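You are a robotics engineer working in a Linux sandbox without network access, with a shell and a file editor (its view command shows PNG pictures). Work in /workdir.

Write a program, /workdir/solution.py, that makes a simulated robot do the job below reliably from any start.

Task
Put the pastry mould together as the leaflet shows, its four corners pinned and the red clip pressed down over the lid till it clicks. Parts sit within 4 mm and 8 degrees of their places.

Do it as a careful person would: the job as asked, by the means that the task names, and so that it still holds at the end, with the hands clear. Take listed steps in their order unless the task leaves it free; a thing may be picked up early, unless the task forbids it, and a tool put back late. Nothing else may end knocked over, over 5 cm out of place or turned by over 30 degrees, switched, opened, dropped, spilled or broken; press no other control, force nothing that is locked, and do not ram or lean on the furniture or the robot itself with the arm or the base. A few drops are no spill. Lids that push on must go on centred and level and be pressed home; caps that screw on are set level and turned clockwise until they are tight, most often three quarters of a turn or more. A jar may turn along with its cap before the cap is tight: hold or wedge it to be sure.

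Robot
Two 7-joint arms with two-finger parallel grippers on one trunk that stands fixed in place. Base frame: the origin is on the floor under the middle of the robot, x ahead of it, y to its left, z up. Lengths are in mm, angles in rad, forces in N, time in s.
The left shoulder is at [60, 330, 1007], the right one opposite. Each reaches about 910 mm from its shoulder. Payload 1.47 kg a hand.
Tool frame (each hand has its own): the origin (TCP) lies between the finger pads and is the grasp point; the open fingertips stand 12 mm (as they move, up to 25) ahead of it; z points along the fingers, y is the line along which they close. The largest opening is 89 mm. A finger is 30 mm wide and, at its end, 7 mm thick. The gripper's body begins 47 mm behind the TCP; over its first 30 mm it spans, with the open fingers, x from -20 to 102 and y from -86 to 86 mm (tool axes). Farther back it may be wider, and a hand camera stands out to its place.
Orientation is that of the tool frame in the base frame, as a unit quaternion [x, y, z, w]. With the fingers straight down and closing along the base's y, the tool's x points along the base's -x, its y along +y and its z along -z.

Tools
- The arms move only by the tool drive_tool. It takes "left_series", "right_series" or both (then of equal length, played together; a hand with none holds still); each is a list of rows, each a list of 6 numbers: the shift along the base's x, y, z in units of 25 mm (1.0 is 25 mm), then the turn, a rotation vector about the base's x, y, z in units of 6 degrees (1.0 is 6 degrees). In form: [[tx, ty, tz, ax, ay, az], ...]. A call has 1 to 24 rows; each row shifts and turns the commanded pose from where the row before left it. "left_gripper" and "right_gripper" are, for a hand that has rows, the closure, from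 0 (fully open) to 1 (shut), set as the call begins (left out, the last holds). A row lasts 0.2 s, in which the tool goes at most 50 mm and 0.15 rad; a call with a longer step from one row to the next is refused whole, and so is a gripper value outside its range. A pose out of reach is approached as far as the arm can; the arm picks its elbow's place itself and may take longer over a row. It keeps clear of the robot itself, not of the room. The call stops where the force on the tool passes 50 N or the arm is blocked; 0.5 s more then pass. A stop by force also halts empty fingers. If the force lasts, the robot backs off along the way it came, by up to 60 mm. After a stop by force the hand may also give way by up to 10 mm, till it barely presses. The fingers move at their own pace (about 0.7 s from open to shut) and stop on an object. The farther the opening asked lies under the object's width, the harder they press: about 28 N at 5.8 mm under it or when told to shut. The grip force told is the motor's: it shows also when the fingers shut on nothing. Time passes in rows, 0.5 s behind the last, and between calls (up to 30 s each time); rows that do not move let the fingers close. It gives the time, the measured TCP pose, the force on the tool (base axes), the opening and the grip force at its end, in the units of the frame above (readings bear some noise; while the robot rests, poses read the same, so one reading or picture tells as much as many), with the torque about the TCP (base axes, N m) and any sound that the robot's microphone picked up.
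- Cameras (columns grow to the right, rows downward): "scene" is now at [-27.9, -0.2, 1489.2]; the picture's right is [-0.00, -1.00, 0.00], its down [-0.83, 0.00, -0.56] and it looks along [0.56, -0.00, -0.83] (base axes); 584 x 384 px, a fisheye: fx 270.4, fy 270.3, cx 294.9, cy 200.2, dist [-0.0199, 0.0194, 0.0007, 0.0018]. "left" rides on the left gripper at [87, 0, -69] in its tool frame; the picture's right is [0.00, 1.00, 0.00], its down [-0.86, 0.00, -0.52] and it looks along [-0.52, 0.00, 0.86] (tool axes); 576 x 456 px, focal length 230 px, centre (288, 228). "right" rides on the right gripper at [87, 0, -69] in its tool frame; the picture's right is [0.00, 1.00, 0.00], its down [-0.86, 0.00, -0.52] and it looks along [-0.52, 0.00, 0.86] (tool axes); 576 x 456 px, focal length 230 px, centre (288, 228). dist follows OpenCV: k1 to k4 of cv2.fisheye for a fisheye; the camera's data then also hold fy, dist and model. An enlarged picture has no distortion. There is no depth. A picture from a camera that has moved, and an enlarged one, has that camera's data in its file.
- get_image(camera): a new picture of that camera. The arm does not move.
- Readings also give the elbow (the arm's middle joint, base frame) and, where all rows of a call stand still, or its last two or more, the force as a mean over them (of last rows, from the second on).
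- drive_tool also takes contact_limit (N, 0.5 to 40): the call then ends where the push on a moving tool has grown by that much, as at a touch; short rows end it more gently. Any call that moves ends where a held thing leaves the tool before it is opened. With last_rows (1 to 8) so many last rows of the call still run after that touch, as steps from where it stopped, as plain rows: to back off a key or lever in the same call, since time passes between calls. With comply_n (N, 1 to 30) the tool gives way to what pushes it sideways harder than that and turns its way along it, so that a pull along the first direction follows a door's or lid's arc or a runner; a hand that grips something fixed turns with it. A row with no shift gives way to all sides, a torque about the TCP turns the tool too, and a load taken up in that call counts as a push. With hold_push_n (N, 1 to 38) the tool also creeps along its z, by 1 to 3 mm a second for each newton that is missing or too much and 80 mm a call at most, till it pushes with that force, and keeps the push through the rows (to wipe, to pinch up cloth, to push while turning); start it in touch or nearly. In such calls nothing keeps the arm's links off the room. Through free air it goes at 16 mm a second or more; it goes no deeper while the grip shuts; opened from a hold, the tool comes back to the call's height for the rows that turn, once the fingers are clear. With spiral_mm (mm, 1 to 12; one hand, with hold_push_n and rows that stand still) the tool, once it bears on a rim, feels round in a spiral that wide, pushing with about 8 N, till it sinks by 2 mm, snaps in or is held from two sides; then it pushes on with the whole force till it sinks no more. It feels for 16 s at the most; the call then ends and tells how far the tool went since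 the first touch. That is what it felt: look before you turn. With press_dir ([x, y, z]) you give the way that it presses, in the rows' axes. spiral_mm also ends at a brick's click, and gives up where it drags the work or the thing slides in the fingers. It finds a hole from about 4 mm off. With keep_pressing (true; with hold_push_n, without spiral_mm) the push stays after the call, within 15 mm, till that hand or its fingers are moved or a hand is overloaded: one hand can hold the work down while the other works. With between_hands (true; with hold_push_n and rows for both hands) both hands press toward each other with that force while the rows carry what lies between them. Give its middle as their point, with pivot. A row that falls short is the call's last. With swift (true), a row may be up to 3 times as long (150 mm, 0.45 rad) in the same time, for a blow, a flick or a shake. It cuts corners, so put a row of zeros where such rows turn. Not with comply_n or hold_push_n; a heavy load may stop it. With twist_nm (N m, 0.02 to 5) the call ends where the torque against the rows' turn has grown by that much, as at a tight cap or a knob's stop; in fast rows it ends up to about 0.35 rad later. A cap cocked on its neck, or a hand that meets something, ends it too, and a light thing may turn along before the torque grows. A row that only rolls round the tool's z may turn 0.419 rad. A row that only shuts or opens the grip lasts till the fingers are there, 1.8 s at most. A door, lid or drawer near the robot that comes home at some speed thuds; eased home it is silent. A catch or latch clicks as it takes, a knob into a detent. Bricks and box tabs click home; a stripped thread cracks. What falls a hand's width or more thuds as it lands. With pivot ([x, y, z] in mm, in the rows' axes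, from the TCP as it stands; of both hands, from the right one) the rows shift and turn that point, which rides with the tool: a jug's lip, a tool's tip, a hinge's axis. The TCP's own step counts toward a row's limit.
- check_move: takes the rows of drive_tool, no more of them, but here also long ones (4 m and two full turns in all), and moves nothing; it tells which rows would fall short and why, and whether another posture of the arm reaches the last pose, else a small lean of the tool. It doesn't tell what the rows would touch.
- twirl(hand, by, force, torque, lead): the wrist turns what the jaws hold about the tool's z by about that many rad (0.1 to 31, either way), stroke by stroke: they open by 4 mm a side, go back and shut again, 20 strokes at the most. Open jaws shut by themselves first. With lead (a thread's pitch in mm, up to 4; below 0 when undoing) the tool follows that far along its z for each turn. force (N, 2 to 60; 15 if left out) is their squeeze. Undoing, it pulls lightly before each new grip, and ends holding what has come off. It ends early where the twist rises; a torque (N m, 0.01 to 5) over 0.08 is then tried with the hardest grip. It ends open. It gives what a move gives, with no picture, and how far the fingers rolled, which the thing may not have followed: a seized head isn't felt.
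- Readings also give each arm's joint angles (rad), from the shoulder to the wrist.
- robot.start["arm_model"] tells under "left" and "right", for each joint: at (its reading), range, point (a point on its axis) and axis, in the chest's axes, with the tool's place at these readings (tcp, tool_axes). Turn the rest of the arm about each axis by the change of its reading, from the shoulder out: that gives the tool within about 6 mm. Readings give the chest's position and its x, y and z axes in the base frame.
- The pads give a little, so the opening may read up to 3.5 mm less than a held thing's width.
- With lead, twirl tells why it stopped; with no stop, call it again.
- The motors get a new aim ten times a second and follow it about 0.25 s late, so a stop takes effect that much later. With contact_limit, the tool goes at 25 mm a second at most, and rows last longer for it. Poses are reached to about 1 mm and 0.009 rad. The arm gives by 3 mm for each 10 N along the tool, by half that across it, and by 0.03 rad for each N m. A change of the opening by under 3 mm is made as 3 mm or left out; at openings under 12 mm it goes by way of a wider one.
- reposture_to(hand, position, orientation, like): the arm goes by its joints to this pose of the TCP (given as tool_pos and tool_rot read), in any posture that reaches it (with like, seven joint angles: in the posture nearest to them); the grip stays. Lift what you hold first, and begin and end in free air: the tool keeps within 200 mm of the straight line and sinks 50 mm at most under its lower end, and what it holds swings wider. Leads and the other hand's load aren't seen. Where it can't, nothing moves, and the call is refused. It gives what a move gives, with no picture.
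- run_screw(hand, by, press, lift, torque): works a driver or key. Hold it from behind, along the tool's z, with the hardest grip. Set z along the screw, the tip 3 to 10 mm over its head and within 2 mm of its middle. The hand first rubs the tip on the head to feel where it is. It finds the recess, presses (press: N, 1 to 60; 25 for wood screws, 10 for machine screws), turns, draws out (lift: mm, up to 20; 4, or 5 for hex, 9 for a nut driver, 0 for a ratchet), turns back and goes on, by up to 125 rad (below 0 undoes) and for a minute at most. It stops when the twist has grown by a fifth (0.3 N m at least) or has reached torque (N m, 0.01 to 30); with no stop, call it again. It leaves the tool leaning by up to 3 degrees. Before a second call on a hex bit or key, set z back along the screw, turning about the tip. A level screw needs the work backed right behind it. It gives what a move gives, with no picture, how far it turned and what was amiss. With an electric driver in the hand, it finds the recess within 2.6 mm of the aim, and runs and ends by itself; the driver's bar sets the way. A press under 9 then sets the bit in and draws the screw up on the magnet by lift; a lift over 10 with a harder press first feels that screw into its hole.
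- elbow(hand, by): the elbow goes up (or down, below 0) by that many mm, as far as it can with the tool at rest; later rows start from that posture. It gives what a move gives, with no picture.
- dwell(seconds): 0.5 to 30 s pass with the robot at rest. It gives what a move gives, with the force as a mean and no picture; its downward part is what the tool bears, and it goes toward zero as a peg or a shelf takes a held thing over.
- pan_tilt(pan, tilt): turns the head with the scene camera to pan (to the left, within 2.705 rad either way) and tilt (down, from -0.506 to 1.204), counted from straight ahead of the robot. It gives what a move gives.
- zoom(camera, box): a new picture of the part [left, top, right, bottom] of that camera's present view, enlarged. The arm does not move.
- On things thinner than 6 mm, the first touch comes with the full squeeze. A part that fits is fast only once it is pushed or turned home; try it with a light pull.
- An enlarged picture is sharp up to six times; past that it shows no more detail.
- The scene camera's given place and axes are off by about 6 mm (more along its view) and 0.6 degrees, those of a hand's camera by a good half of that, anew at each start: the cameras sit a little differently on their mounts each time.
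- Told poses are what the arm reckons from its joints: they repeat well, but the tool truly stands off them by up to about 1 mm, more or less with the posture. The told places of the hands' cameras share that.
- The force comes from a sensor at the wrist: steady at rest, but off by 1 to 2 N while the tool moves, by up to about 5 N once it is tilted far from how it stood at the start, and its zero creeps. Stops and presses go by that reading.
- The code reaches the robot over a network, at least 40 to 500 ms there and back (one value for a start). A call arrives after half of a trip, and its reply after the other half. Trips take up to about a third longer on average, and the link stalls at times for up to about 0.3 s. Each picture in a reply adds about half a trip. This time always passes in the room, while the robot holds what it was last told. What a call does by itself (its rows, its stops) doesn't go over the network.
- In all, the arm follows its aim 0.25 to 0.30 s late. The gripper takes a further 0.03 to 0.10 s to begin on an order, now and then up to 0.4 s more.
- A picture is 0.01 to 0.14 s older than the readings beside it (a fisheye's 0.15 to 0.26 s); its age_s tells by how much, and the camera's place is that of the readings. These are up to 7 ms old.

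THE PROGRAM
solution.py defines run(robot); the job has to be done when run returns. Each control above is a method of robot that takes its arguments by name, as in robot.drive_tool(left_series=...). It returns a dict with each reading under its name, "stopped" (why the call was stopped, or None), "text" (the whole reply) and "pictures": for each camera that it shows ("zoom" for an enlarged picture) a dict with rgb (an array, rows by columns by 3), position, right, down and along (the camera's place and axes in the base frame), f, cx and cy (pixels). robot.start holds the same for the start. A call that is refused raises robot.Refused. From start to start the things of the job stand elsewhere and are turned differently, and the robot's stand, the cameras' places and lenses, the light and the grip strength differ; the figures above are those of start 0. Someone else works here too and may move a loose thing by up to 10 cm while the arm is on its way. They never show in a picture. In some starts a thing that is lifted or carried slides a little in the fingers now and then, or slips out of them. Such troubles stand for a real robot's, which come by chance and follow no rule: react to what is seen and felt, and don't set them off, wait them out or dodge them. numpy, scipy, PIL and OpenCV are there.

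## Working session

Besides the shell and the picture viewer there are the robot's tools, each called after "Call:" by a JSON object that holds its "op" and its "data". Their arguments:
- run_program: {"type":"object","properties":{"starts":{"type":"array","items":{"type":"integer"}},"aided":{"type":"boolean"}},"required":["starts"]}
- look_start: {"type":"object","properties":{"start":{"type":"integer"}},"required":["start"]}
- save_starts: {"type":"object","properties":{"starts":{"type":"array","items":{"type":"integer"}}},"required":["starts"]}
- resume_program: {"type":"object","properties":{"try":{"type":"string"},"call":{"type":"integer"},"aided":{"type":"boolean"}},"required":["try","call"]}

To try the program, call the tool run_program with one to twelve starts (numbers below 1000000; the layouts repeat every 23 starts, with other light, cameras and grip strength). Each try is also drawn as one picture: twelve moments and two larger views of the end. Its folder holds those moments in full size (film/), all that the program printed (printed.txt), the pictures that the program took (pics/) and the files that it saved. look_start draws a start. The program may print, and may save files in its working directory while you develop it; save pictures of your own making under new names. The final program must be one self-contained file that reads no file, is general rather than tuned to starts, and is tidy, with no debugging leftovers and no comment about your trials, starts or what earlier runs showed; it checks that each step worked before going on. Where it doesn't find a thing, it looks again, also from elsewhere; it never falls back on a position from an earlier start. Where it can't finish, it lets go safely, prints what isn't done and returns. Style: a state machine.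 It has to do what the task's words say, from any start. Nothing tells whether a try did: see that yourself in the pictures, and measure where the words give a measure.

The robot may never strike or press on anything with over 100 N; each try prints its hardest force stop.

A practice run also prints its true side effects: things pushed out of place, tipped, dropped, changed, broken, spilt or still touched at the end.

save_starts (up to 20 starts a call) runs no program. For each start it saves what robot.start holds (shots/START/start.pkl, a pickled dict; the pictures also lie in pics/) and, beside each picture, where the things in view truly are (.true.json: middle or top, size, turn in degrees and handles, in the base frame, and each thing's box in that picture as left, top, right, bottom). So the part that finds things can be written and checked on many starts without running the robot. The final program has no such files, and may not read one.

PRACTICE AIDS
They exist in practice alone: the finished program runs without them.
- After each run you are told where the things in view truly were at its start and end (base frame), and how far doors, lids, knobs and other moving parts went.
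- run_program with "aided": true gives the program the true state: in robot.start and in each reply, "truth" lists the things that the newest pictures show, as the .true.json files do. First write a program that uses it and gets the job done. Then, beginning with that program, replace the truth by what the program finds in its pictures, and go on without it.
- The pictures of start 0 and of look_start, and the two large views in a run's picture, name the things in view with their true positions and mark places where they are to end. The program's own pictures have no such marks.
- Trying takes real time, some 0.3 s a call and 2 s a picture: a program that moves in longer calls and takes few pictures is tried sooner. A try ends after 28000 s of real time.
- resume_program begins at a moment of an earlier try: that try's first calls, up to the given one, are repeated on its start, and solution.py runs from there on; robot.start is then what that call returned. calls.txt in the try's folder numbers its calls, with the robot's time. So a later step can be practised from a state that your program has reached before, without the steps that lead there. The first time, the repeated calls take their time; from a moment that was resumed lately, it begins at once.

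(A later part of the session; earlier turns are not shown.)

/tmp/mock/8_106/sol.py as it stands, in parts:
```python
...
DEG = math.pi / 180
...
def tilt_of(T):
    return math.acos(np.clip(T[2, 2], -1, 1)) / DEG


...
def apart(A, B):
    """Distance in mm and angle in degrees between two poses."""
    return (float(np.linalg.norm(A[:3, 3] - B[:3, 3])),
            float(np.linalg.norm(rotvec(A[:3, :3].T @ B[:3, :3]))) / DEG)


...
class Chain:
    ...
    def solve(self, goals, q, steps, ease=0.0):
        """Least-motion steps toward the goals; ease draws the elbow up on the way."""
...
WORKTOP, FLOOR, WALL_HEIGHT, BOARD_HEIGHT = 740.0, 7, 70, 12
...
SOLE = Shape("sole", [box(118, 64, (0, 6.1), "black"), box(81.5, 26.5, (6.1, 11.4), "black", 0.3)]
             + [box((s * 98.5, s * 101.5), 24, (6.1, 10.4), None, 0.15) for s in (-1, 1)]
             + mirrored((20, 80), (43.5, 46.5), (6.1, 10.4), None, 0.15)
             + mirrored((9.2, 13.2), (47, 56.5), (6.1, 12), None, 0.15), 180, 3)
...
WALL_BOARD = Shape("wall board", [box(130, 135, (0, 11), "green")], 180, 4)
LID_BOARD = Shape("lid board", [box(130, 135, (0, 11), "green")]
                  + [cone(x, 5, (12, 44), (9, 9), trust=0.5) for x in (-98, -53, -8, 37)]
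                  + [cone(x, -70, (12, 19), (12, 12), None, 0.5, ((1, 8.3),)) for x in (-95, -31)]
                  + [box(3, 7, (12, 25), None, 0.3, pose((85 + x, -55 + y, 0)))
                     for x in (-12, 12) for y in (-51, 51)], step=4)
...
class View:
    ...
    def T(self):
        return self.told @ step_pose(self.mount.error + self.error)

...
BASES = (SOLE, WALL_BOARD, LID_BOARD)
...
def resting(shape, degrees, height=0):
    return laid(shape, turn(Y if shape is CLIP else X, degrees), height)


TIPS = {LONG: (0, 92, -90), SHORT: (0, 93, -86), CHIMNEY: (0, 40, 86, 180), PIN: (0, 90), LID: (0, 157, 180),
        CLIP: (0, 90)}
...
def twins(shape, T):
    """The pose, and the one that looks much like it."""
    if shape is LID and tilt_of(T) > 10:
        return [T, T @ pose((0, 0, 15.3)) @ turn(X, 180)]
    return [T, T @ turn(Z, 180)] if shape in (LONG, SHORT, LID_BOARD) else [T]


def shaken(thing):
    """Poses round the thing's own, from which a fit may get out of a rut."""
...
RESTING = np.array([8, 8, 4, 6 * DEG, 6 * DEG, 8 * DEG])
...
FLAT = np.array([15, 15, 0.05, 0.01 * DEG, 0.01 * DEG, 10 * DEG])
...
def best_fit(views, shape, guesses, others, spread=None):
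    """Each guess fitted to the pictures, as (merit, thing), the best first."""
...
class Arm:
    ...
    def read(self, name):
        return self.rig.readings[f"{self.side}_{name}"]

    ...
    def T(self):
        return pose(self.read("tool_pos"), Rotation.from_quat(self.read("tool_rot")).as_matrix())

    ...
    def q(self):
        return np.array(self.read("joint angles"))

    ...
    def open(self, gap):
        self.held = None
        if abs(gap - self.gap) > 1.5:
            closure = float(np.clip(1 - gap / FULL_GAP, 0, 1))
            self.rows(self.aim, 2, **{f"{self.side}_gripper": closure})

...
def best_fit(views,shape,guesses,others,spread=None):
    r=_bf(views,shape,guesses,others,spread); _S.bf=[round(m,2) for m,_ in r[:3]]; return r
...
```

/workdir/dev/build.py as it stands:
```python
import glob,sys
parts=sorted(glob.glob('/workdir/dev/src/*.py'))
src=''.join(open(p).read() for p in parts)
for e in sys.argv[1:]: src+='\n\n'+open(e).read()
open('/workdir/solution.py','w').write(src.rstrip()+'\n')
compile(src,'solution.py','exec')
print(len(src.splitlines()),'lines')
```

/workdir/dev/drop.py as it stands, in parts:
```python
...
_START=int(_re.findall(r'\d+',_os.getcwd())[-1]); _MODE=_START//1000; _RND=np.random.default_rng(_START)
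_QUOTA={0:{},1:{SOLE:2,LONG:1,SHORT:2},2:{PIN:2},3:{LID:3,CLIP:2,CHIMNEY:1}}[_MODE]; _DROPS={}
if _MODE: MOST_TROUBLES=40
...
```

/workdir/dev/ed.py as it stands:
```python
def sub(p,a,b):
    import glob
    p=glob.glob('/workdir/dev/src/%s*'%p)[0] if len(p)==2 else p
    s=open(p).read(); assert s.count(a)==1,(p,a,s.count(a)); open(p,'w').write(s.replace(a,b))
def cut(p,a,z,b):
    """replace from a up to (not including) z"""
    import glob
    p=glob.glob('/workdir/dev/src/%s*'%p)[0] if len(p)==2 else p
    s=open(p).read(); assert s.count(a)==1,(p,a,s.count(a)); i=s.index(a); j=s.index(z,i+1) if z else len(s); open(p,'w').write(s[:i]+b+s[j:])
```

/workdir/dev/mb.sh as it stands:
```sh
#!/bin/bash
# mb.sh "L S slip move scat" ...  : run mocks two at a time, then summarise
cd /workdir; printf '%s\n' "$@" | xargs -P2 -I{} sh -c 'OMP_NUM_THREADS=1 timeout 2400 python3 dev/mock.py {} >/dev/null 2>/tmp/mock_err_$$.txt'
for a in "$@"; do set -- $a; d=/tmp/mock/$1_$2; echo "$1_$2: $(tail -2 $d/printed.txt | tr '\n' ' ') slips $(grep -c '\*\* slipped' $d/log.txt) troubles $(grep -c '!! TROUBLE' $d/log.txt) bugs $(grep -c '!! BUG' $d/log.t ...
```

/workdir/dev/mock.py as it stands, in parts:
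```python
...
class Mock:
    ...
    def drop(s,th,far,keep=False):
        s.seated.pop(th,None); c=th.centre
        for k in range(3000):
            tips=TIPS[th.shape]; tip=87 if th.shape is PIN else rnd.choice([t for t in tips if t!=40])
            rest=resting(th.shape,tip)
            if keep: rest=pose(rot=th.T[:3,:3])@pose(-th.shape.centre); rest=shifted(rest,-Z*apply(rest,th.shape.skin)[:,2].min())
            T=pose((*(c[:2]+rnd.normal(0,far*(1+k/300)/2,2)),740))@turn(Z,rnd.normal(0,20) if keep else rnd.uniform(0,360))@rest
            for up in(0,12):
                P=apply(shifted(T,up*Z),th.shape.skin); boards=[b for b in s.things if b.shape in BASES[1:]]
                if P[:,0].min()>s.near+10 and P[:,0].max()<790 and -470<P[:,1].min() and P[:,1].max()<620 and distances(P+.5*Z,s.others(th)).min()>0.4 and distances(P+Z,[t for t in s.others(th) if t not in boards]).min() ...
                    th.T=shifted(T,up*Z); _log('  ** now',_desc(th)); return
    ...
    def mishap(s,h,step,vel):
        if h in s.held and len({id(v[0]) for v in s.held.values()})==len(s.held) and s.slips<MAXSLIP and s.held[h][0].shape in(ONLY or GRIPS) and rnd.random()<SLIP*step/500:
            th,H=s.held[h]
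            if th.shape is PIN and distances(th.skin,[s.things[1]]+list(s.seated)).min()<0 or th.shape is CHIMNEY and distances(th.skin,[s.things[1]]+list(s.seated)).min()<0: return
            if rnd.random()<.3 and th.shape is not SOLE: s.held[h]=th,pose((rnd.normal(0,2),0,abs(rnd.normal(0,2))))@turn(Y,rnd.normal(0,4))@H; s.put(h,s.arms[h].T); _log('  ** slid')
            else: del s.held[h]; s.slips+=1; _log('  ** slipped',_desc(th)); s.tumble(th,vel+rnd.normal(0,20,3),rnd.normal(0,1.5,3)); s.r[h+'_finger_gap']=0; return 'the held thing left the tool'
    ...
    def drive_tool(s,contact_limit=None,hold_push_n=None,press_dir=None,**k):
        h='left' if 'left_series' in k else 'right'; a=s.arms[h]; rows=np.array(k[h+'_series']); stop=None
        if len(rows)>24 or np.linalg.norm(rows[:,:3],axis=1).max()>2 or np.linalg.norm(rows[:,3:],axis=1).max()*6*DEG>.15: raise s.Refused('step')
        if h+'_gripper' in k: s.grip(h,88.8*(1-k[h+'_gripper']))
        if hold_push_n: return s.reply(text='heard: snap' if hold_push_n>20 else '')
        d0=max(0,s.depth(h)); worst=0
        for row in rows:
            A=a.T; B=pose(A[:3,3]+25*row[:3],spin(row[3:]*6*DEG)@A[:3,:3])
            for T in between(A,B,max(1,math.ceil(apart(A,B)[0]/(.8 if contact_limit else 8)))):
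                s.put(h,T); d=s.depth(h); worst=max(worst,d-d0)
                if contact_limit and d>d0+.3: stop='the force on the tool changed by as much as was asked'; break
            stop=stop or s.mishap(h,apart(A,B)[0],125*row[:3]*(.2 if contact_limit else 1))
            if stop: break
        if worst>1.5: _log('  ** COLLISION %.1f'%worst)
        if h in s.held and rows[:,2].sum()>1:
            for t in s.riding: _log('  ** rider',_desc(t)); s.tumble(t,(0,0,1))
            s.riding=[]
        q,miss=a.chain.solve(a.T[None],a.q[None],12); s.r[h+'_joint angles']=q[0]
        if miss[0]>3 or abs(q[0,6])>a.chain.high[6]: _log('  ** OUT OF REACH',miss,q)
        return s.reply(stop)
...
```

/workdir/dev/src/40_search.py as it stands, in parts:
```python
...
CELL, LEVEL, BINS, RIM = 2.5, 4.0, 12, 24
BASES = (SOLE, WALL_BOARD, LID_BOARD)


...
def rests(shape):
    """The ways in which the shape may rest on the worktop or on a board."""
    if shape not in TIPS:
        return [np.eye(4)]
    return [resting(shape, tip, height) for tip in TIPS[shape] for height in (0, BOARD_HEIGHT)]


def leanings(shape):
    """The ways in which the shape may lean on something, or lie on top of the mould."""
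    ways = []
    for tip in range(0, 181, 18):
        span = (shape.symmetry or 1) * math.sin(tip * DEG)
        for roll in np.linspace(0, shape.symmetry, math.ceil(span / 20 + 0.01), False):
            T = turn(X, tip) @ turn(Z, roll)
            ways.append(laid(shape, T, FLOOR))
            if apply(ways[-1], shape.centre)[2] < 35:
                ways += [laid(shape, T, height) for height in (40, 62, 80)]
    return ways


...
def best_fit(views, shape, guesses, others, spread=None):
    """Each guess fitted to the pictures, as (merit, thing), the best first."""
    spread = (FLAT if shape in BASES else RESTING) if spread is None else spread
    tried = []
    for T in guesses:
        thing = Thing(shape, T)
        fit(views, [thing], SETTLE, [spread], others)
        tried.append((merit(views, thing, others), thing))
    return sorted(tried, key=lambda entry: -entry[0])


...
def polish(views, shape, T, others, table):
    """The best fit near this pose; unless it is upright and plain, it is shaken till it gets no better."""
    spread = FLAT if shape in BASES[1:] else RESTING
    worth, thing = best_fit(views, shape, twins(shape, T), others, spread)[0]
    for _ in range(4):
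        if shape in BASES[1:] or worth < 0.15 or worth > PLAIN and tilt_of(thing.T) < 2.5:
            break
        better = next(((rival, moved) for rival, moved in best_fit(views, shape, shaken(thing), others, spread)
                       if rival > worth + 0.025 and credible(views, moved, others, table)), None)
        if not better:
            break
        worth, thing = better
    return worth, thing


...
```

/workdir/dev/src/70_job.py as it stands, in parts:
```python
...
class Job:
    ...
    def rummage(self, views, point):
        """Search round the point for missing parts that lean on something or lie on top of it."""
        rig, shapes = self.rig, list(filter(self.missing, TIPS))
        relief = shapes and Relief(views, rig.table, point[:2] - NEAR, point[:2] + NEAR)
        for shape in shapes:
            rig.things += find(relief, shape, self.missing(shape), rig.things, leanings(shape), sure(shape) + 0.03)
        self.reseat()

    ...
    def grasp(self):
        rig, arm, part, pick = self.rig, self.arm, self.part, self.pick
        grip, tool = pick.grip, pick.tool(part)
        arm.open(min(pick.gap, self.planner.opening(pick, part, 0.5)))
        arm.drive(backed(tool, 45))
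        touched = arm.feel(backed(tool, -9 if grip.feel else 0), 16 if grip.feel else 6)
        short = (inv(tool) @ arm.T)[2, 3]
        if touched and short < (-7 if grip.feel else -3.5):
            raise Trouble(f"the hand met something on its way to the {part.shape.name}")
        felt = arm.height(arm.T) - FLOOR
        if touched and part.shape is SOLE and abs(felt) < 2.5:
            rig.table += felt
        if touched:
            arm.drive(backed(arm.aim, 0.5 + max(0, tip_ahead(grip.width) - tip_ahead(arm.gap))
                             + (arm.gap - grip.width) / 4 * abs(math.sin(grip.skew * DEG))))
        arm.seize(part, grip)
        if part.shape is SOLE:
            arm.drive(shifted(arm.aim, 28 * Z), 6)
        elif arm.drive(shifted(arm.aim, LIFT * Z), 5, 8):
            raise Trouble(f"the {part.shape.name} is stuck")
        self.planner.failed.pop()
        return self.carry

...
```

```bash
cd /workdir && grep -A26 "^== hand_over #116" /tmp/mock/5_104/log.txt | cut -c1-200; grep -A24 "^== hand_over #183" /tmp/mock/12_110/log.txt | cut -c1-200; grep -A16 "^== insert #292" /tmp/mock/17_108/log.txt | cut -c1-200; cat dev/src/10_kin.py; cat dev/st.py
```

```text
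== hand_over #116 long wall
  ** OUT OF REACH [55.1] [[ 0.2  1.5 -0.  -0.1  0.4  2.   0.9]]
     #117 176s drive l n24  [668.9 102.  888.7] F [0.0, 0.0, 0.0] gap 2.7 
  ** OUT OF REACH [374.3] [[ 0.3  2.1  0.2 -0.1  0.7  2.3  3.1]]
     #118 177s drive l n22  [586.3  31.3 836.3] F [0.0, 0.0, 0.0] gap 2.7 
  gauge #120 d [ 0.4  0.3 -0.6] [-0.  -0.1 -0. ] m 0.76  wob
     #121 182s drive r n2  [ 250. -640. 1050.] F [0.0, 0.0, 0.0] gap 25.0 
     #122 183s repos r n0  [511.4 -57.4 915.2] F [0.0, 0.0, 0.0] gap 25.0 
  gauge #123 d [ 0.   0.  -0.2] [-0.2 -0.   0. ] m 0.66  wob
     #124 186s drive r n1  [520.4 -46.6 900.9] F [0.0, 0.0, 0.0] gap 25.0 
     #125 188s drive r n9 {'contact_limit': 5.0} [540.4 -22.7 869.9] F [0.0, 0.0, 0.0] gap 25.0 
     #126 189s drive r n4 {'contact_limit': 5.0} [543.2 -19.4 865.7] F [0.0, 0.0, 0.0] gap 25.0 
     #127 190s drive r n2  [543.2 -19.4 865.7] F [0.0, 0.0, 0.0] gap 2.7 
  ** OUT OF REACH [346.2] [[ 0.3  2.   0.2 -0.1  0.7  2.3  3.1]]
     #128 192s drive l n2  [586.3  31.3 836.3] F [0.0, 0.0, 0.0] gap 13.700000000000003 
!! TROUBLE the left arm finds no clear way
== recover #128 long wall
== put_away #128 long wall
     #129 194s drive r n17 {'contact_limit': 4} [543.2 -19.4 890.7] F [0.0, 0.0, 0.0] gap 2.7 
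  ** slipped long wall [560.3   0.4 903.7] yaw -39.9 tilt 45.3
  ** now long wall [551.3 -17.9 747. ] yaw -25.9 tilt 94.7
     #130 195s drive r n4  [543.2 -19.4 926. ] F [0.0, 0.0, 0.0] gap 0 STOP the held thing left the tool
!! TROUBLE the long wall slipped out of the right hand
!! TROUBLE the long wall slipped out of the right hand
== recover #130 long wall
== seek #130 long wall
!! TROUBLE the left arm finds no clear way
== hand_over #183 short wall
     #184 276s drive l n24  [699.   60.9 871.1] F [0.0, 0.0, 0.0] gap 2.7 
  ** OUT OF REACH [417.5] [[ 0.3  2.1  0.3 -0.1  0.8  2.3  3.4]]
     #185 278s drive l n21  [614.   38.4 836.3] F [0.0, 0.0, 0.0] gap 2.7 
  gauge #187 d [ 0.8  0.4 -0.2] [-0.1  0.   0. ] m 0.73  wob
     #188 282s drive r n2  [ 250. -640. 1050.] F [0.0, 0.0, 0.0] gap 25.0 
     #189 284s repos r n0  [573.3 -70.7 914.8] F [0.0, 0.0, 0.0] gap 25.0 
  gauge #190 d [ 0.4  0.2 -0.5] [-0.2  0.2  0.1] m 0.60  wob
     #191 286s drive r n1  [577.8 -56.9 900.7] F [0.0, 0.0, 0.0] gap 25.0 
     #192 288s drive r n9 {'contact_limit': 5.0} [588.6 -27.6 869.7] F [0.0, 0.0, 0.0] gap 25.0 
     #193 290s drive r n4 {'contact_limit': 5.0} [590.1 -23.6 865.5] F [0.0, 0.0, 0.0] gap 25.0 
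     #194 291s drive r n2  [590.1 -23.6 865.5] F [0.0, 0.0, 0.0] gap 2.7 
  ** OUT OF REACH [442.5] [[ 0.3  2.1  0.3 -0.1  0.7  2.3  3.5]]
     #195 292s drive l n2  [614.   38.4 836.3] F [0.0, 0.0, 0.0] gap 13.700000000000003 
!! TROUBLE the left arm finds no clear way
== recover #195 short wall
== put_away #195 short wall
     #196 294s drive r n17 {'contact_limit': 4} [590.1 -23.6 890.5] F [0.0, 0.0, 0.0] gap 2.7 
     #197 296s drive r n15  [ 422.6 -220.   837.6] F [0.0, 0.0, 0.0] gap 2.7 
     #198 297s drive r n3 {'contact_limit': 3} [ 422.6 -220.   822.6] F [0.0, 0.0, 0.0] gap 2.7 
     #199 298s drive r n17 {'contact_limit': 3} [ 422.6 -220.   808.6] F [0.0, 0.0, 0.0] gap 2.7 TOUCH
     #200 300s drive r n2  [ 422.6 -220.   808.6] F [0.0, 0.0, 0.0] gap 13.700000000000003 
     #201 302s drive r n6  [ 422.6 -220.   878.6] F [0.0, 0.0, 0.0] gap 13.700000000000003 
== seek #201 short wall
!! TROUBLE the left arm finds no clear way
== insert #292 short wall
  ** OUT OF REACH [0.5] [[ 1.7  0.8 -1.2  1.7  0.8  1.3  3.5]]
     #293 440s drive r n24  [467.5  63.7 909.4] F [0.0, 0.0, 0.0] gap 2.7 
  ** OUT OF REACH [0.] [[ 1.7  0.8 -1.2  1.7  0.7  1.3  3.5]]
     #294 441s drive r n1  [460.   66.1 914.5] F [0.0, 0.0, 0.0] gap 2.7 
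  gauge #296 d [ 1.4 -0.   0.9] [ 0. -0.  0.] m 0.77 sole 0.78 [ 1.4  4.  99.1] wob [-0.1  0.2  0.  -0.2 -0.1 -0.1] [-0.   0.1  0.1  0.   0.  -0.1]
  ** OUT OF REACH [0.] [[ 1.7  0.8 -1.2  1.7  0.7  1.3  3.5]]
     #297 446s drive r n1 {'contact_limit': 4} [461.5  66.1 915.4] F [0.0, 0.0, 0.0] gap 2.7 
  ** OUT OF REACH [0.] [[ 1.7  0.9 -1.1  1.8  0.9  1.1  3.4]]
     #298 447s drive r n23 {'contact_limit': 4} [461.5  66.1 824.4] F [0.0, 0.0, 0.0] gap 2.7 
  gauge #300 d [0.  0.1 0. ] [-0.   0.1 -0. ] m 0.81 sole 0.80 [0.  3.9 9. ] wob [-0.   0.2  0.  -0.1 -0.1  0.1] [ 0.   0.   0.   0.   0.1 -0.1]
  ** OUT OF REACH [0.] [[ 1.7  0.9 -1.1  1.8  0.9  1.1  3.4]]
     #301 452s drive r n1 {'contact_limit': 4} [461.5  66.1 824.4] F [0.0, 0.0, 0.0] gap 2.7 
  ** OUT OF REACH [0.] [[ 1.7  0.9 -1.1  1.8  0.9  1.1  3.4]]
     #302 453s drive r n2 {'contact_limit': 4} [461.5  69.8 822.4] F [0.0, 0.0, 0.0] gap 2.7 
  gauge #304 d [-0.3 -0.   0.2] [ 0.1 -0.1  0. ] m 0.76 sole 0.80 [-0.3  0.3  6.8] wob [-0.   0.2  0.  -0.1 -0.   0. ] [ 0.   0.   0.   0.   0.1 -0.1]
  ** OUT OF REACH [0.] [[ 1.7  0.9 -1.1  1.8  0.9  1.1  3.4]]
# ---------------------------------------------------------------- arm kinematics

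class Chain:
    """One arm's kinematics, for many postures at once."""

    def __init__(self, model, chest):
        self.rest = np.array(model["at"])
        self.low, self.high = np.array(model["range"]).T
        self.points = apply(chest, model["point"])
        self.axes = unit(np.array(model["axis"]) @ chest[:3, :3].T)
        tool = Rotation.from_matrix(np.array(model["tool_axes"]).T).as_matrix()
        self.tool = chest @ pose(model["tcp"], tool)
        self.shoulder = self.points[0]
        self.cross = [np.cross(np.eye(3), axis) for axis in self.axes]

    def forward(self, q):
        """Tool poses, and each joint's place and axis."""
        rot, shift = np.tile(np.eye(3), (len(q), 1, 1)), np.zeros((len(q), 3))
        points, axes = [], []
        for j, K in enumerate(self.cross):
            points.append(rot @ self.points[j] + shift)
            axes.append(rot @ self.axes[j])
            a = (q[:, j] - self.rest[j])[:, None, None]
            rot = rot @ (np.eye(3) + np.sin(a) * K + (1 - np.cos(a)) * (K @ K))
            shift = points[-1] - rot @ self.points[j]
        T = np.tile(np.eye(4), (len(q), 1, 1))
        T[:, :3, :3], T[:, :3, 3] = rot, shift
        return T @ self.tool, np.stack(points, 1), np.stack(axes, 1)

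    def solve(self, goals, q, steps, ease=0.0):
        """Least-motion steps toward the goals; ease draws the elbow up on the way."""
        q = np.array(q, float)
        for step in range(steps + 1):
            T, points, axes = self.forward(q)
            error = np.hstack([(goals[:, :3, 3] - T[:, :3, 3]) / 300,
                               rotvec(goals[:, :3, :3] @ T[:, :3, :3].transpose(0, 2, 1))])
            if step == steps:
                return q, np.linalg.norm(error, axis=1) * 300
            J = np.concatenate([np.cross(axes, T[:, None, :3, 3] - points) / 300, axes], 2)
            Jt = J.transpose(0, 2, 1)
            wish = np.zeros_like(q)
            if step < steps - 5:
                wish[:, 2] = -ease * q[:, 2]
            rest = error[..., None] - Jt @ wish[..., None]
            dq = wish + (J @ np.linalg.solve(Jt @ J + 4e-4 * np.eye(6), rest))[..., 0]
            q += dq / np.maximum(1, np.abs(dq).max(1, keepdims=True) / 0.35)
            q[:, :6] = np.clip(q[:, :6], self.low[:6], self.high[:6])

    def postures(self, goals):
        """Elbow-up joint angles for the goals, and how much room each leaves."""
        goals = np.asarray(goals)
        way = goals[:, :3, 3] - 200 * goals[:, :3, 2] - self.shoulder
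        q = np.tile([0, 0.2, 0, 1.6, 0, 1.4, 0], (len(goals), 1))
        q[:, 0] = np.arctan2(way[:, 1], way[:, 0]) * np.sign(self.axes[0, 2])
        T, _, axes = self.forward(q)
        off = Rotation.from_matrix(goals[:, :3, :3] @ T[:, :3, :3].transpose(0, 2, 1)).as_quat()
        q[:, 6] = 2 * np.arctan2((off[:, :3] * axes[:, 6]).sum(1), off[:, 3])
        q, miss = self.solve(goals, q, 30, ease=0.6)
        q[:, 6] = (q[:, 6] + math.pi) % (2 * math.pi) - math.pi
        return q, self.room(q, miss)

    def onward(self, start, goals):
        """The joint angles in which straight moves from start end, and how much room each leaves."""
        q, miss = self.solve(np.asarray(goals), np.tile(start, (len(goals), 1)), 15)
        return q, self.room(q, miss)

    def room(self, q, miss):
        """The least distance (rad) to a joint's stop or to the stretched arm; below 0 if out of reach."""
        stops = np.minimum(q - self.low, self.high - q).min(1)
        return np.where(miss < 0.7, np.minimum(stops, q[:, 3] - 0.45), -1.0)


# exec me: loads the sources and gives load(run, file) -> job with a stub robot
import sys,os,glob,pickle
os.makedirs('/tmp/st',exist_ok=True); os.chdir('/tmp/st')
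src=''.join(open(p).read() for p in sorted(glob.glob('/workdir/dev/src/*.py')))+open('/workdir/dev/hook.py').read()
open('sol.py','w').write(src); exec(compile(src,'sol.py','exec')); _SAVE=[]
class Stub:
    class Refused(Exception): pass
def load(run,name):
    r=Stub(); job=_load('/workdir/runs/%s/st/%s.pkl'%(run,name),r); _S.job=job; return job
```

```bash
cd /workdir && cat > /tmp/e.py <<'EOF'
exec(open('/workdir/dev/ed.py').read())
import glob
for p in glob.glob('/workdir/dev/src/*.py'):
    s=open(p).read(); open(p,'w').write(s.replace('BASES[1:]','BOARDS'))
sub('40','BASES = (SOLE, WALL_BOARD, LID_BOARD)\n','BOARDS = (WALL_BOARD, LID_BOARD)\nBASES = (SOLE, *BOARDS)\n')
sub('40','''    if shape not in TIPS:
        return [np.eye(4)]
    return [resting(shape, tip, height) for tip in TIPS[shape] for height in (0, BOARD_HEIGHT)]''','''    if shape in BOARDS:
        return [np.eye(4)]
    return [resting(shape, tip, height) for tip in TIPS.get(shape, (0,)) for height in (0, BOARD_HEIGHT)]''')
sub('40','    for tip in range(0, 181, 18):\n','    for tip in (0, 7, 14, 22) if shape is SOLE else range(0, 181, 18):\n')
sub('40','''        span = (shape.symmetry or 1) * math.sin(tip * DEG)''','''        span = (shape.symmetry or 1) * math.sin(tip * DEG) * (3 if shape is SOLE else 1)''')
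sub('40','spread = (FLAT if shape in BASES else RESTING) if spread is None else spread','spread = (FLAT if shape in BOARDS else RESTING) if spread is None else spread')
sub('40','''    spread = FLAT if shape in BOARDS else RESTING
    worth, thing = best_fit(views, shape, twins(shape, T), others, spread)[0]''','''    worth, thing = best_fit(views, shape, twins(shape, T), others)[0]''')
sub('40','best_fit(views, shape, shaken(thing), others, spread)','best_fit(views, shape, shaken(thing), others)')
sub('70','rig, shapes = self.rig, list(filter(self.missing, TIPS))','rig, shapes = self.rig, list(filter(self.missing, (SOLE, *TIPS)))')
sub('70','if touched and part.shape is SOLE and abs(felt) < 2.5:','if touched and part.shape is SOLE and abs(felt) < 2.5 and tilt_of(part.T) < 0.6:')
M='/workdir/dev/mock.py'
sub(M,"            stop=stop or s.mishap(h,apart(A,B)[0],125","            s.r[h+'_joint angles']=a.chain.solve(a.T[None],a.q[None],3)[0][0]\n            stop=stop or s.mishap(h,apart(A,B)[0],125")
EOF
python3 /tmp/e.py && grep -n "BASES\[" dev/*.py | wc -l; cat dev/phys.py; dev/mb.sh "9 107 0.4" "13 111 0.5 0.004" "5 104 0.4 0.004" "12 110 0.5"
```

```text
4
# exec after sources: my own drop model (offline only)
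import mujoco
_MASS={'sole':.95,'long wall':.1,'short wall':.036,'lid':.1,'clip':.04,'pin':.02,'chimney':.015}
def _geoms(shape,free):
    out=[]; vol=[np.prod(s.half)*(8 if s.radii is None else 6.28)*(.15 if s.colour=='black' and shape is not SOLE else 1) for s in shape.solids]
    for s,v in zip(shape.solids,vol):
        if shape is LEAFLET and s.colour: continue
        q=Rotation.from_matrix(s.T[:3,:3]).as_quat()[[3,0,1,2]]
        size=s.half if s.radii is None else (np.mean(s.radii),s.half[2])
        out.append('<geom type="%s" size="%s" pos="%s" quat="%s" %s/>'%('box' if s.radii is None else 'cylinder',' '.join('%g'%(x/1e3) for x in size),' '.join('%g'%(x/1e3) for x in s.T[:3,3]),' '.join(map(str,q)),'mass="%g"'%(_MASS[shape.name]*v/sum(vol)) if free else ''))
    return ''.join(out)
def fall(things,free,vel=(0,0,0),omega=(0,0,0),secs=2.5,table=740):
    """free[0] gets the velocity; poses of the free things are updated"""
    b=''
    for th in list(free)+[t for t in things if t not in free and hasattr(t.shape,'name')]:
        q=Rotation.from_matrix(th.T[:3,:3]).as_quat()[[3,0,1,2]]
        b+='<body pos="%s" quat="%s">%s%s</body>'%(' '.join('%g'%(x/1e3) for x in th.T[:3,3]-(0,0,table)),' '.join(map(str,q)),'<freejoint/>' if th in free else '',_geoms(th.shape,th in free))
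    m=mujoco.MjModel.from_xml_string('<mujoco><option timestep="0.001" cone="elliptic"/><default><geom friction="0.5 0.002 0.00012" condim="6" solref="0.004 0.7"/></default><worldbody><geom type="plane" size="2 2 .1"/>%s</worldbody></mujoco>'%b)
    d=mujoco.MjData(m); d.qvel[:3]=np.array(vel)/1e3; d.qvel[3:6]=omega
    mujoco.mj_step(m,d,int(secs*1000))
    for k,th in enumerate(free):
        p=d.qpos[7*k:7*k+7]; T=pose(p[:3]*1e3+(0,0,table),Rotation.from_quat(p[[4,5,6,3]]).as_matrix())
        th.T=T if th.shape.symmetry else levelled(T,np.eye(4))
9_107: The mould is put together. MOCK seated 12/12 calls 560 223s  slips 4 troubles 5 bugs 0 coll 0 wrong 0 reach 0 drop 0
13_111: The mould is put together. MOCK seated 12/12 calls 662 273s  slips 4 troubles 5 bugs 0 coll 0 wrong 3 reach 0 drop 0
5_104: The mould is put together. MOCK seated 12/12 calls 511 222s  slips 3 troubles 3 bugs 0 coll 0 wrong 0 reach 0 drop 0
12_110: The mould is put together. MOCK seated 12/12 calls 540 204s  slips 4 troubles 4 bugs 0 coll 0 wrong 0 reach 0 drop 0
```

```bash
cd /workdir && for m in 9_107 13_111; do python3 dev/sum.py m$m 0 | uniq -c | cut -c1-170 | head -24; done; cp -r dev/src backup/src_024; python3 dev/build.py dev/hook.py dev/drop.py
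```

```text
      1 ##### 9_107
      1 #29  plan sole [588 148 746 ] 90 tilt 0 left w 53 gap 66 feel True lean 0 0 0.1s
      1 == set_down #44 sole   ** slipped sole [520.2  92.1 790. ] yaw 90.0 tilt 0.0
      1 == set_down #44 sole   ** now sole [505.8  84.7 752.1] yaw 91.9 tilt 3.0
      1 == set_down #44 sole !! TROUBLE the sole slipped out of the left hand
      1 #56  plan sole [505 84 751] 91 tilt 2 left w 53 gap 66 feel True lean 3 0 0.1s
      1 #129  plan long wall [800 308 753] 91 tilt 84 left w 3 gap 15 feel True lean 5 4 0.6s
      1 == insert #207 short wall   ** slipped short wall [575.2 292.1 859.8] yaw -107.0 tilt 0.0
      1 == insert #207 short wall   ** now short wall [515.4 222.  747. ] yaw -15.4 tilt 94.7
      1 == insert #207 short wall !! TROUBLE the short wall slipped out of the left hand
      1 == insert #274 pin   ** slipped pin [402.8 -56.1 881.7] yaw -179.9 tilt 0.7
      1 == insert #274 pin   ** now pin [387.4 -89.4 747.1] yaw 41.0 tilt 92.8
      1 == insert #274 pin !! TROUBLE the pin slipped out of the left hand
      1 == insert #358 pin   ** slipped pin [318.4 -56.8 867.6] yaw -179.9 tilt 0.4
      1 == insert #358 pin   ** now pin [266.7 -69.3 746.8] yaw 12.1 tilt 92.3
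      1 == insert #358 pin !! TROUBLE the pin slipped out of the right hand
      1 == release #413 pin !! TROUBLE the mould seems to have been disturbed
      1   >> The mould is put together. MOCK seated 12/12 calls 560 223s
      1 ##### 13_111
      1 #29  plan sole [600 150 746 ] 90 tilt 0 left w 53 gap 66 feel True lean 0 0 0.2s
      1 == set_down #44 sole   ** slipped sole [556.5 115.7 814. ] yaw 90.7 tilt 0.0
      1 == set_down #44 sole   ** now sole [541.8  95.9 751.8] yaw 92.9 tilt 2.7
      1 == set_down #44 sole !! TROUBLE the sole slipped out of the left hand
      1 #56  plan sole [541 95 751] 92 tilt 2 left w 53 gap 66 feel True lean 3 0 0.2s
      1 == set_down #71 sole   ** slipped sole [496.3  61.9 818.4] yaw 92.2 tilt 2.0
      1 == set_down #71 sole   ** now sole [483.3  52.1 772.8] yaw 91.0 tilt 11.6
      1 == set_down #71 sole !! TROUBLE the sole slipped out of the left hand
      1   lost chimney [540.6 -49.5 769.9] yaw 0.0 tilt 0.2
      1 == seek #75 sole   ** WRONG pastry chimney [541.0, -49.0, 770.0] 0 0 <> chimney [ 567.1 -175.6  770. ] yaw 0.0 tilt 0.0
      1 == survey #84 sole   ** WRONG pastry chimney [541.0, -49.0, 770.0] 0 0 <> chimney [ 567.3 -175.6  770.2] yaw -0.0 tilt 0.1
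      1 #110  plan sole [483 51 772] 91 tilt 11 left w 53 gap 66 feel True lean 12 0 0.2s
      1 == insert #168 long wall   ** slid
      1 == insert #195 long wall   ** slipped long wall [606.6 280.9 860. ] yaw -39.7 tilt 0.0
      1 == insert #195 long wall   ** now long wall [588.1 231.3 753.2] yaw -31.6 tilt 94.6
      1 == insert #195 long wall !! TROUBLE the long wall slipped out of the left hand
      1 #206  plan long wall [588 231 751] -31 tilt 94 left w 3 gap 15 feel True lean 6 4 0.8s
      1 == insert #234 long wall   ** slipped long wall [520.   71.9 871.7] yaw 52.2 tilt 24.2
      1 == insert #234 long wall   ** now long wall [538.3  36.5 753. ] yaw 42.4 tilt 88.2
      1 == insert #234 long wall !! TROUBLE the long wall slipped out of the right hand
      1 == seek #235 long wall   ** WRONG pastry chimney [541.0, -49.0, 770.0] 0 0 <> chimney [ 567.3 -175.6  770.2] yaw -0.0 tilt 0.1
      1 #245  plan long wall [538 36 751] 42 tilt 88 left w 3 gap 15 feel True lean 3 4 1.0s
      1 #336  plan short wall [811 535 749] -99 tilt 85 left w 66 gap 82 lean 19 5 aside True 0.7s
2582 lines
```

```bash
cd /workdir && sed -i 's/2:{PIN:2},3:{LID:3,CLIP:2,CHIMNEY:1}/2:{PIN:1},3:{LID:2,CLIP:1,CHIMNEY:1}/; s/>1700/>2200/' dev/drop.py && python3 dev/build.py dev/hook.py dev/drop.py
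```

```text
2582 lines
```

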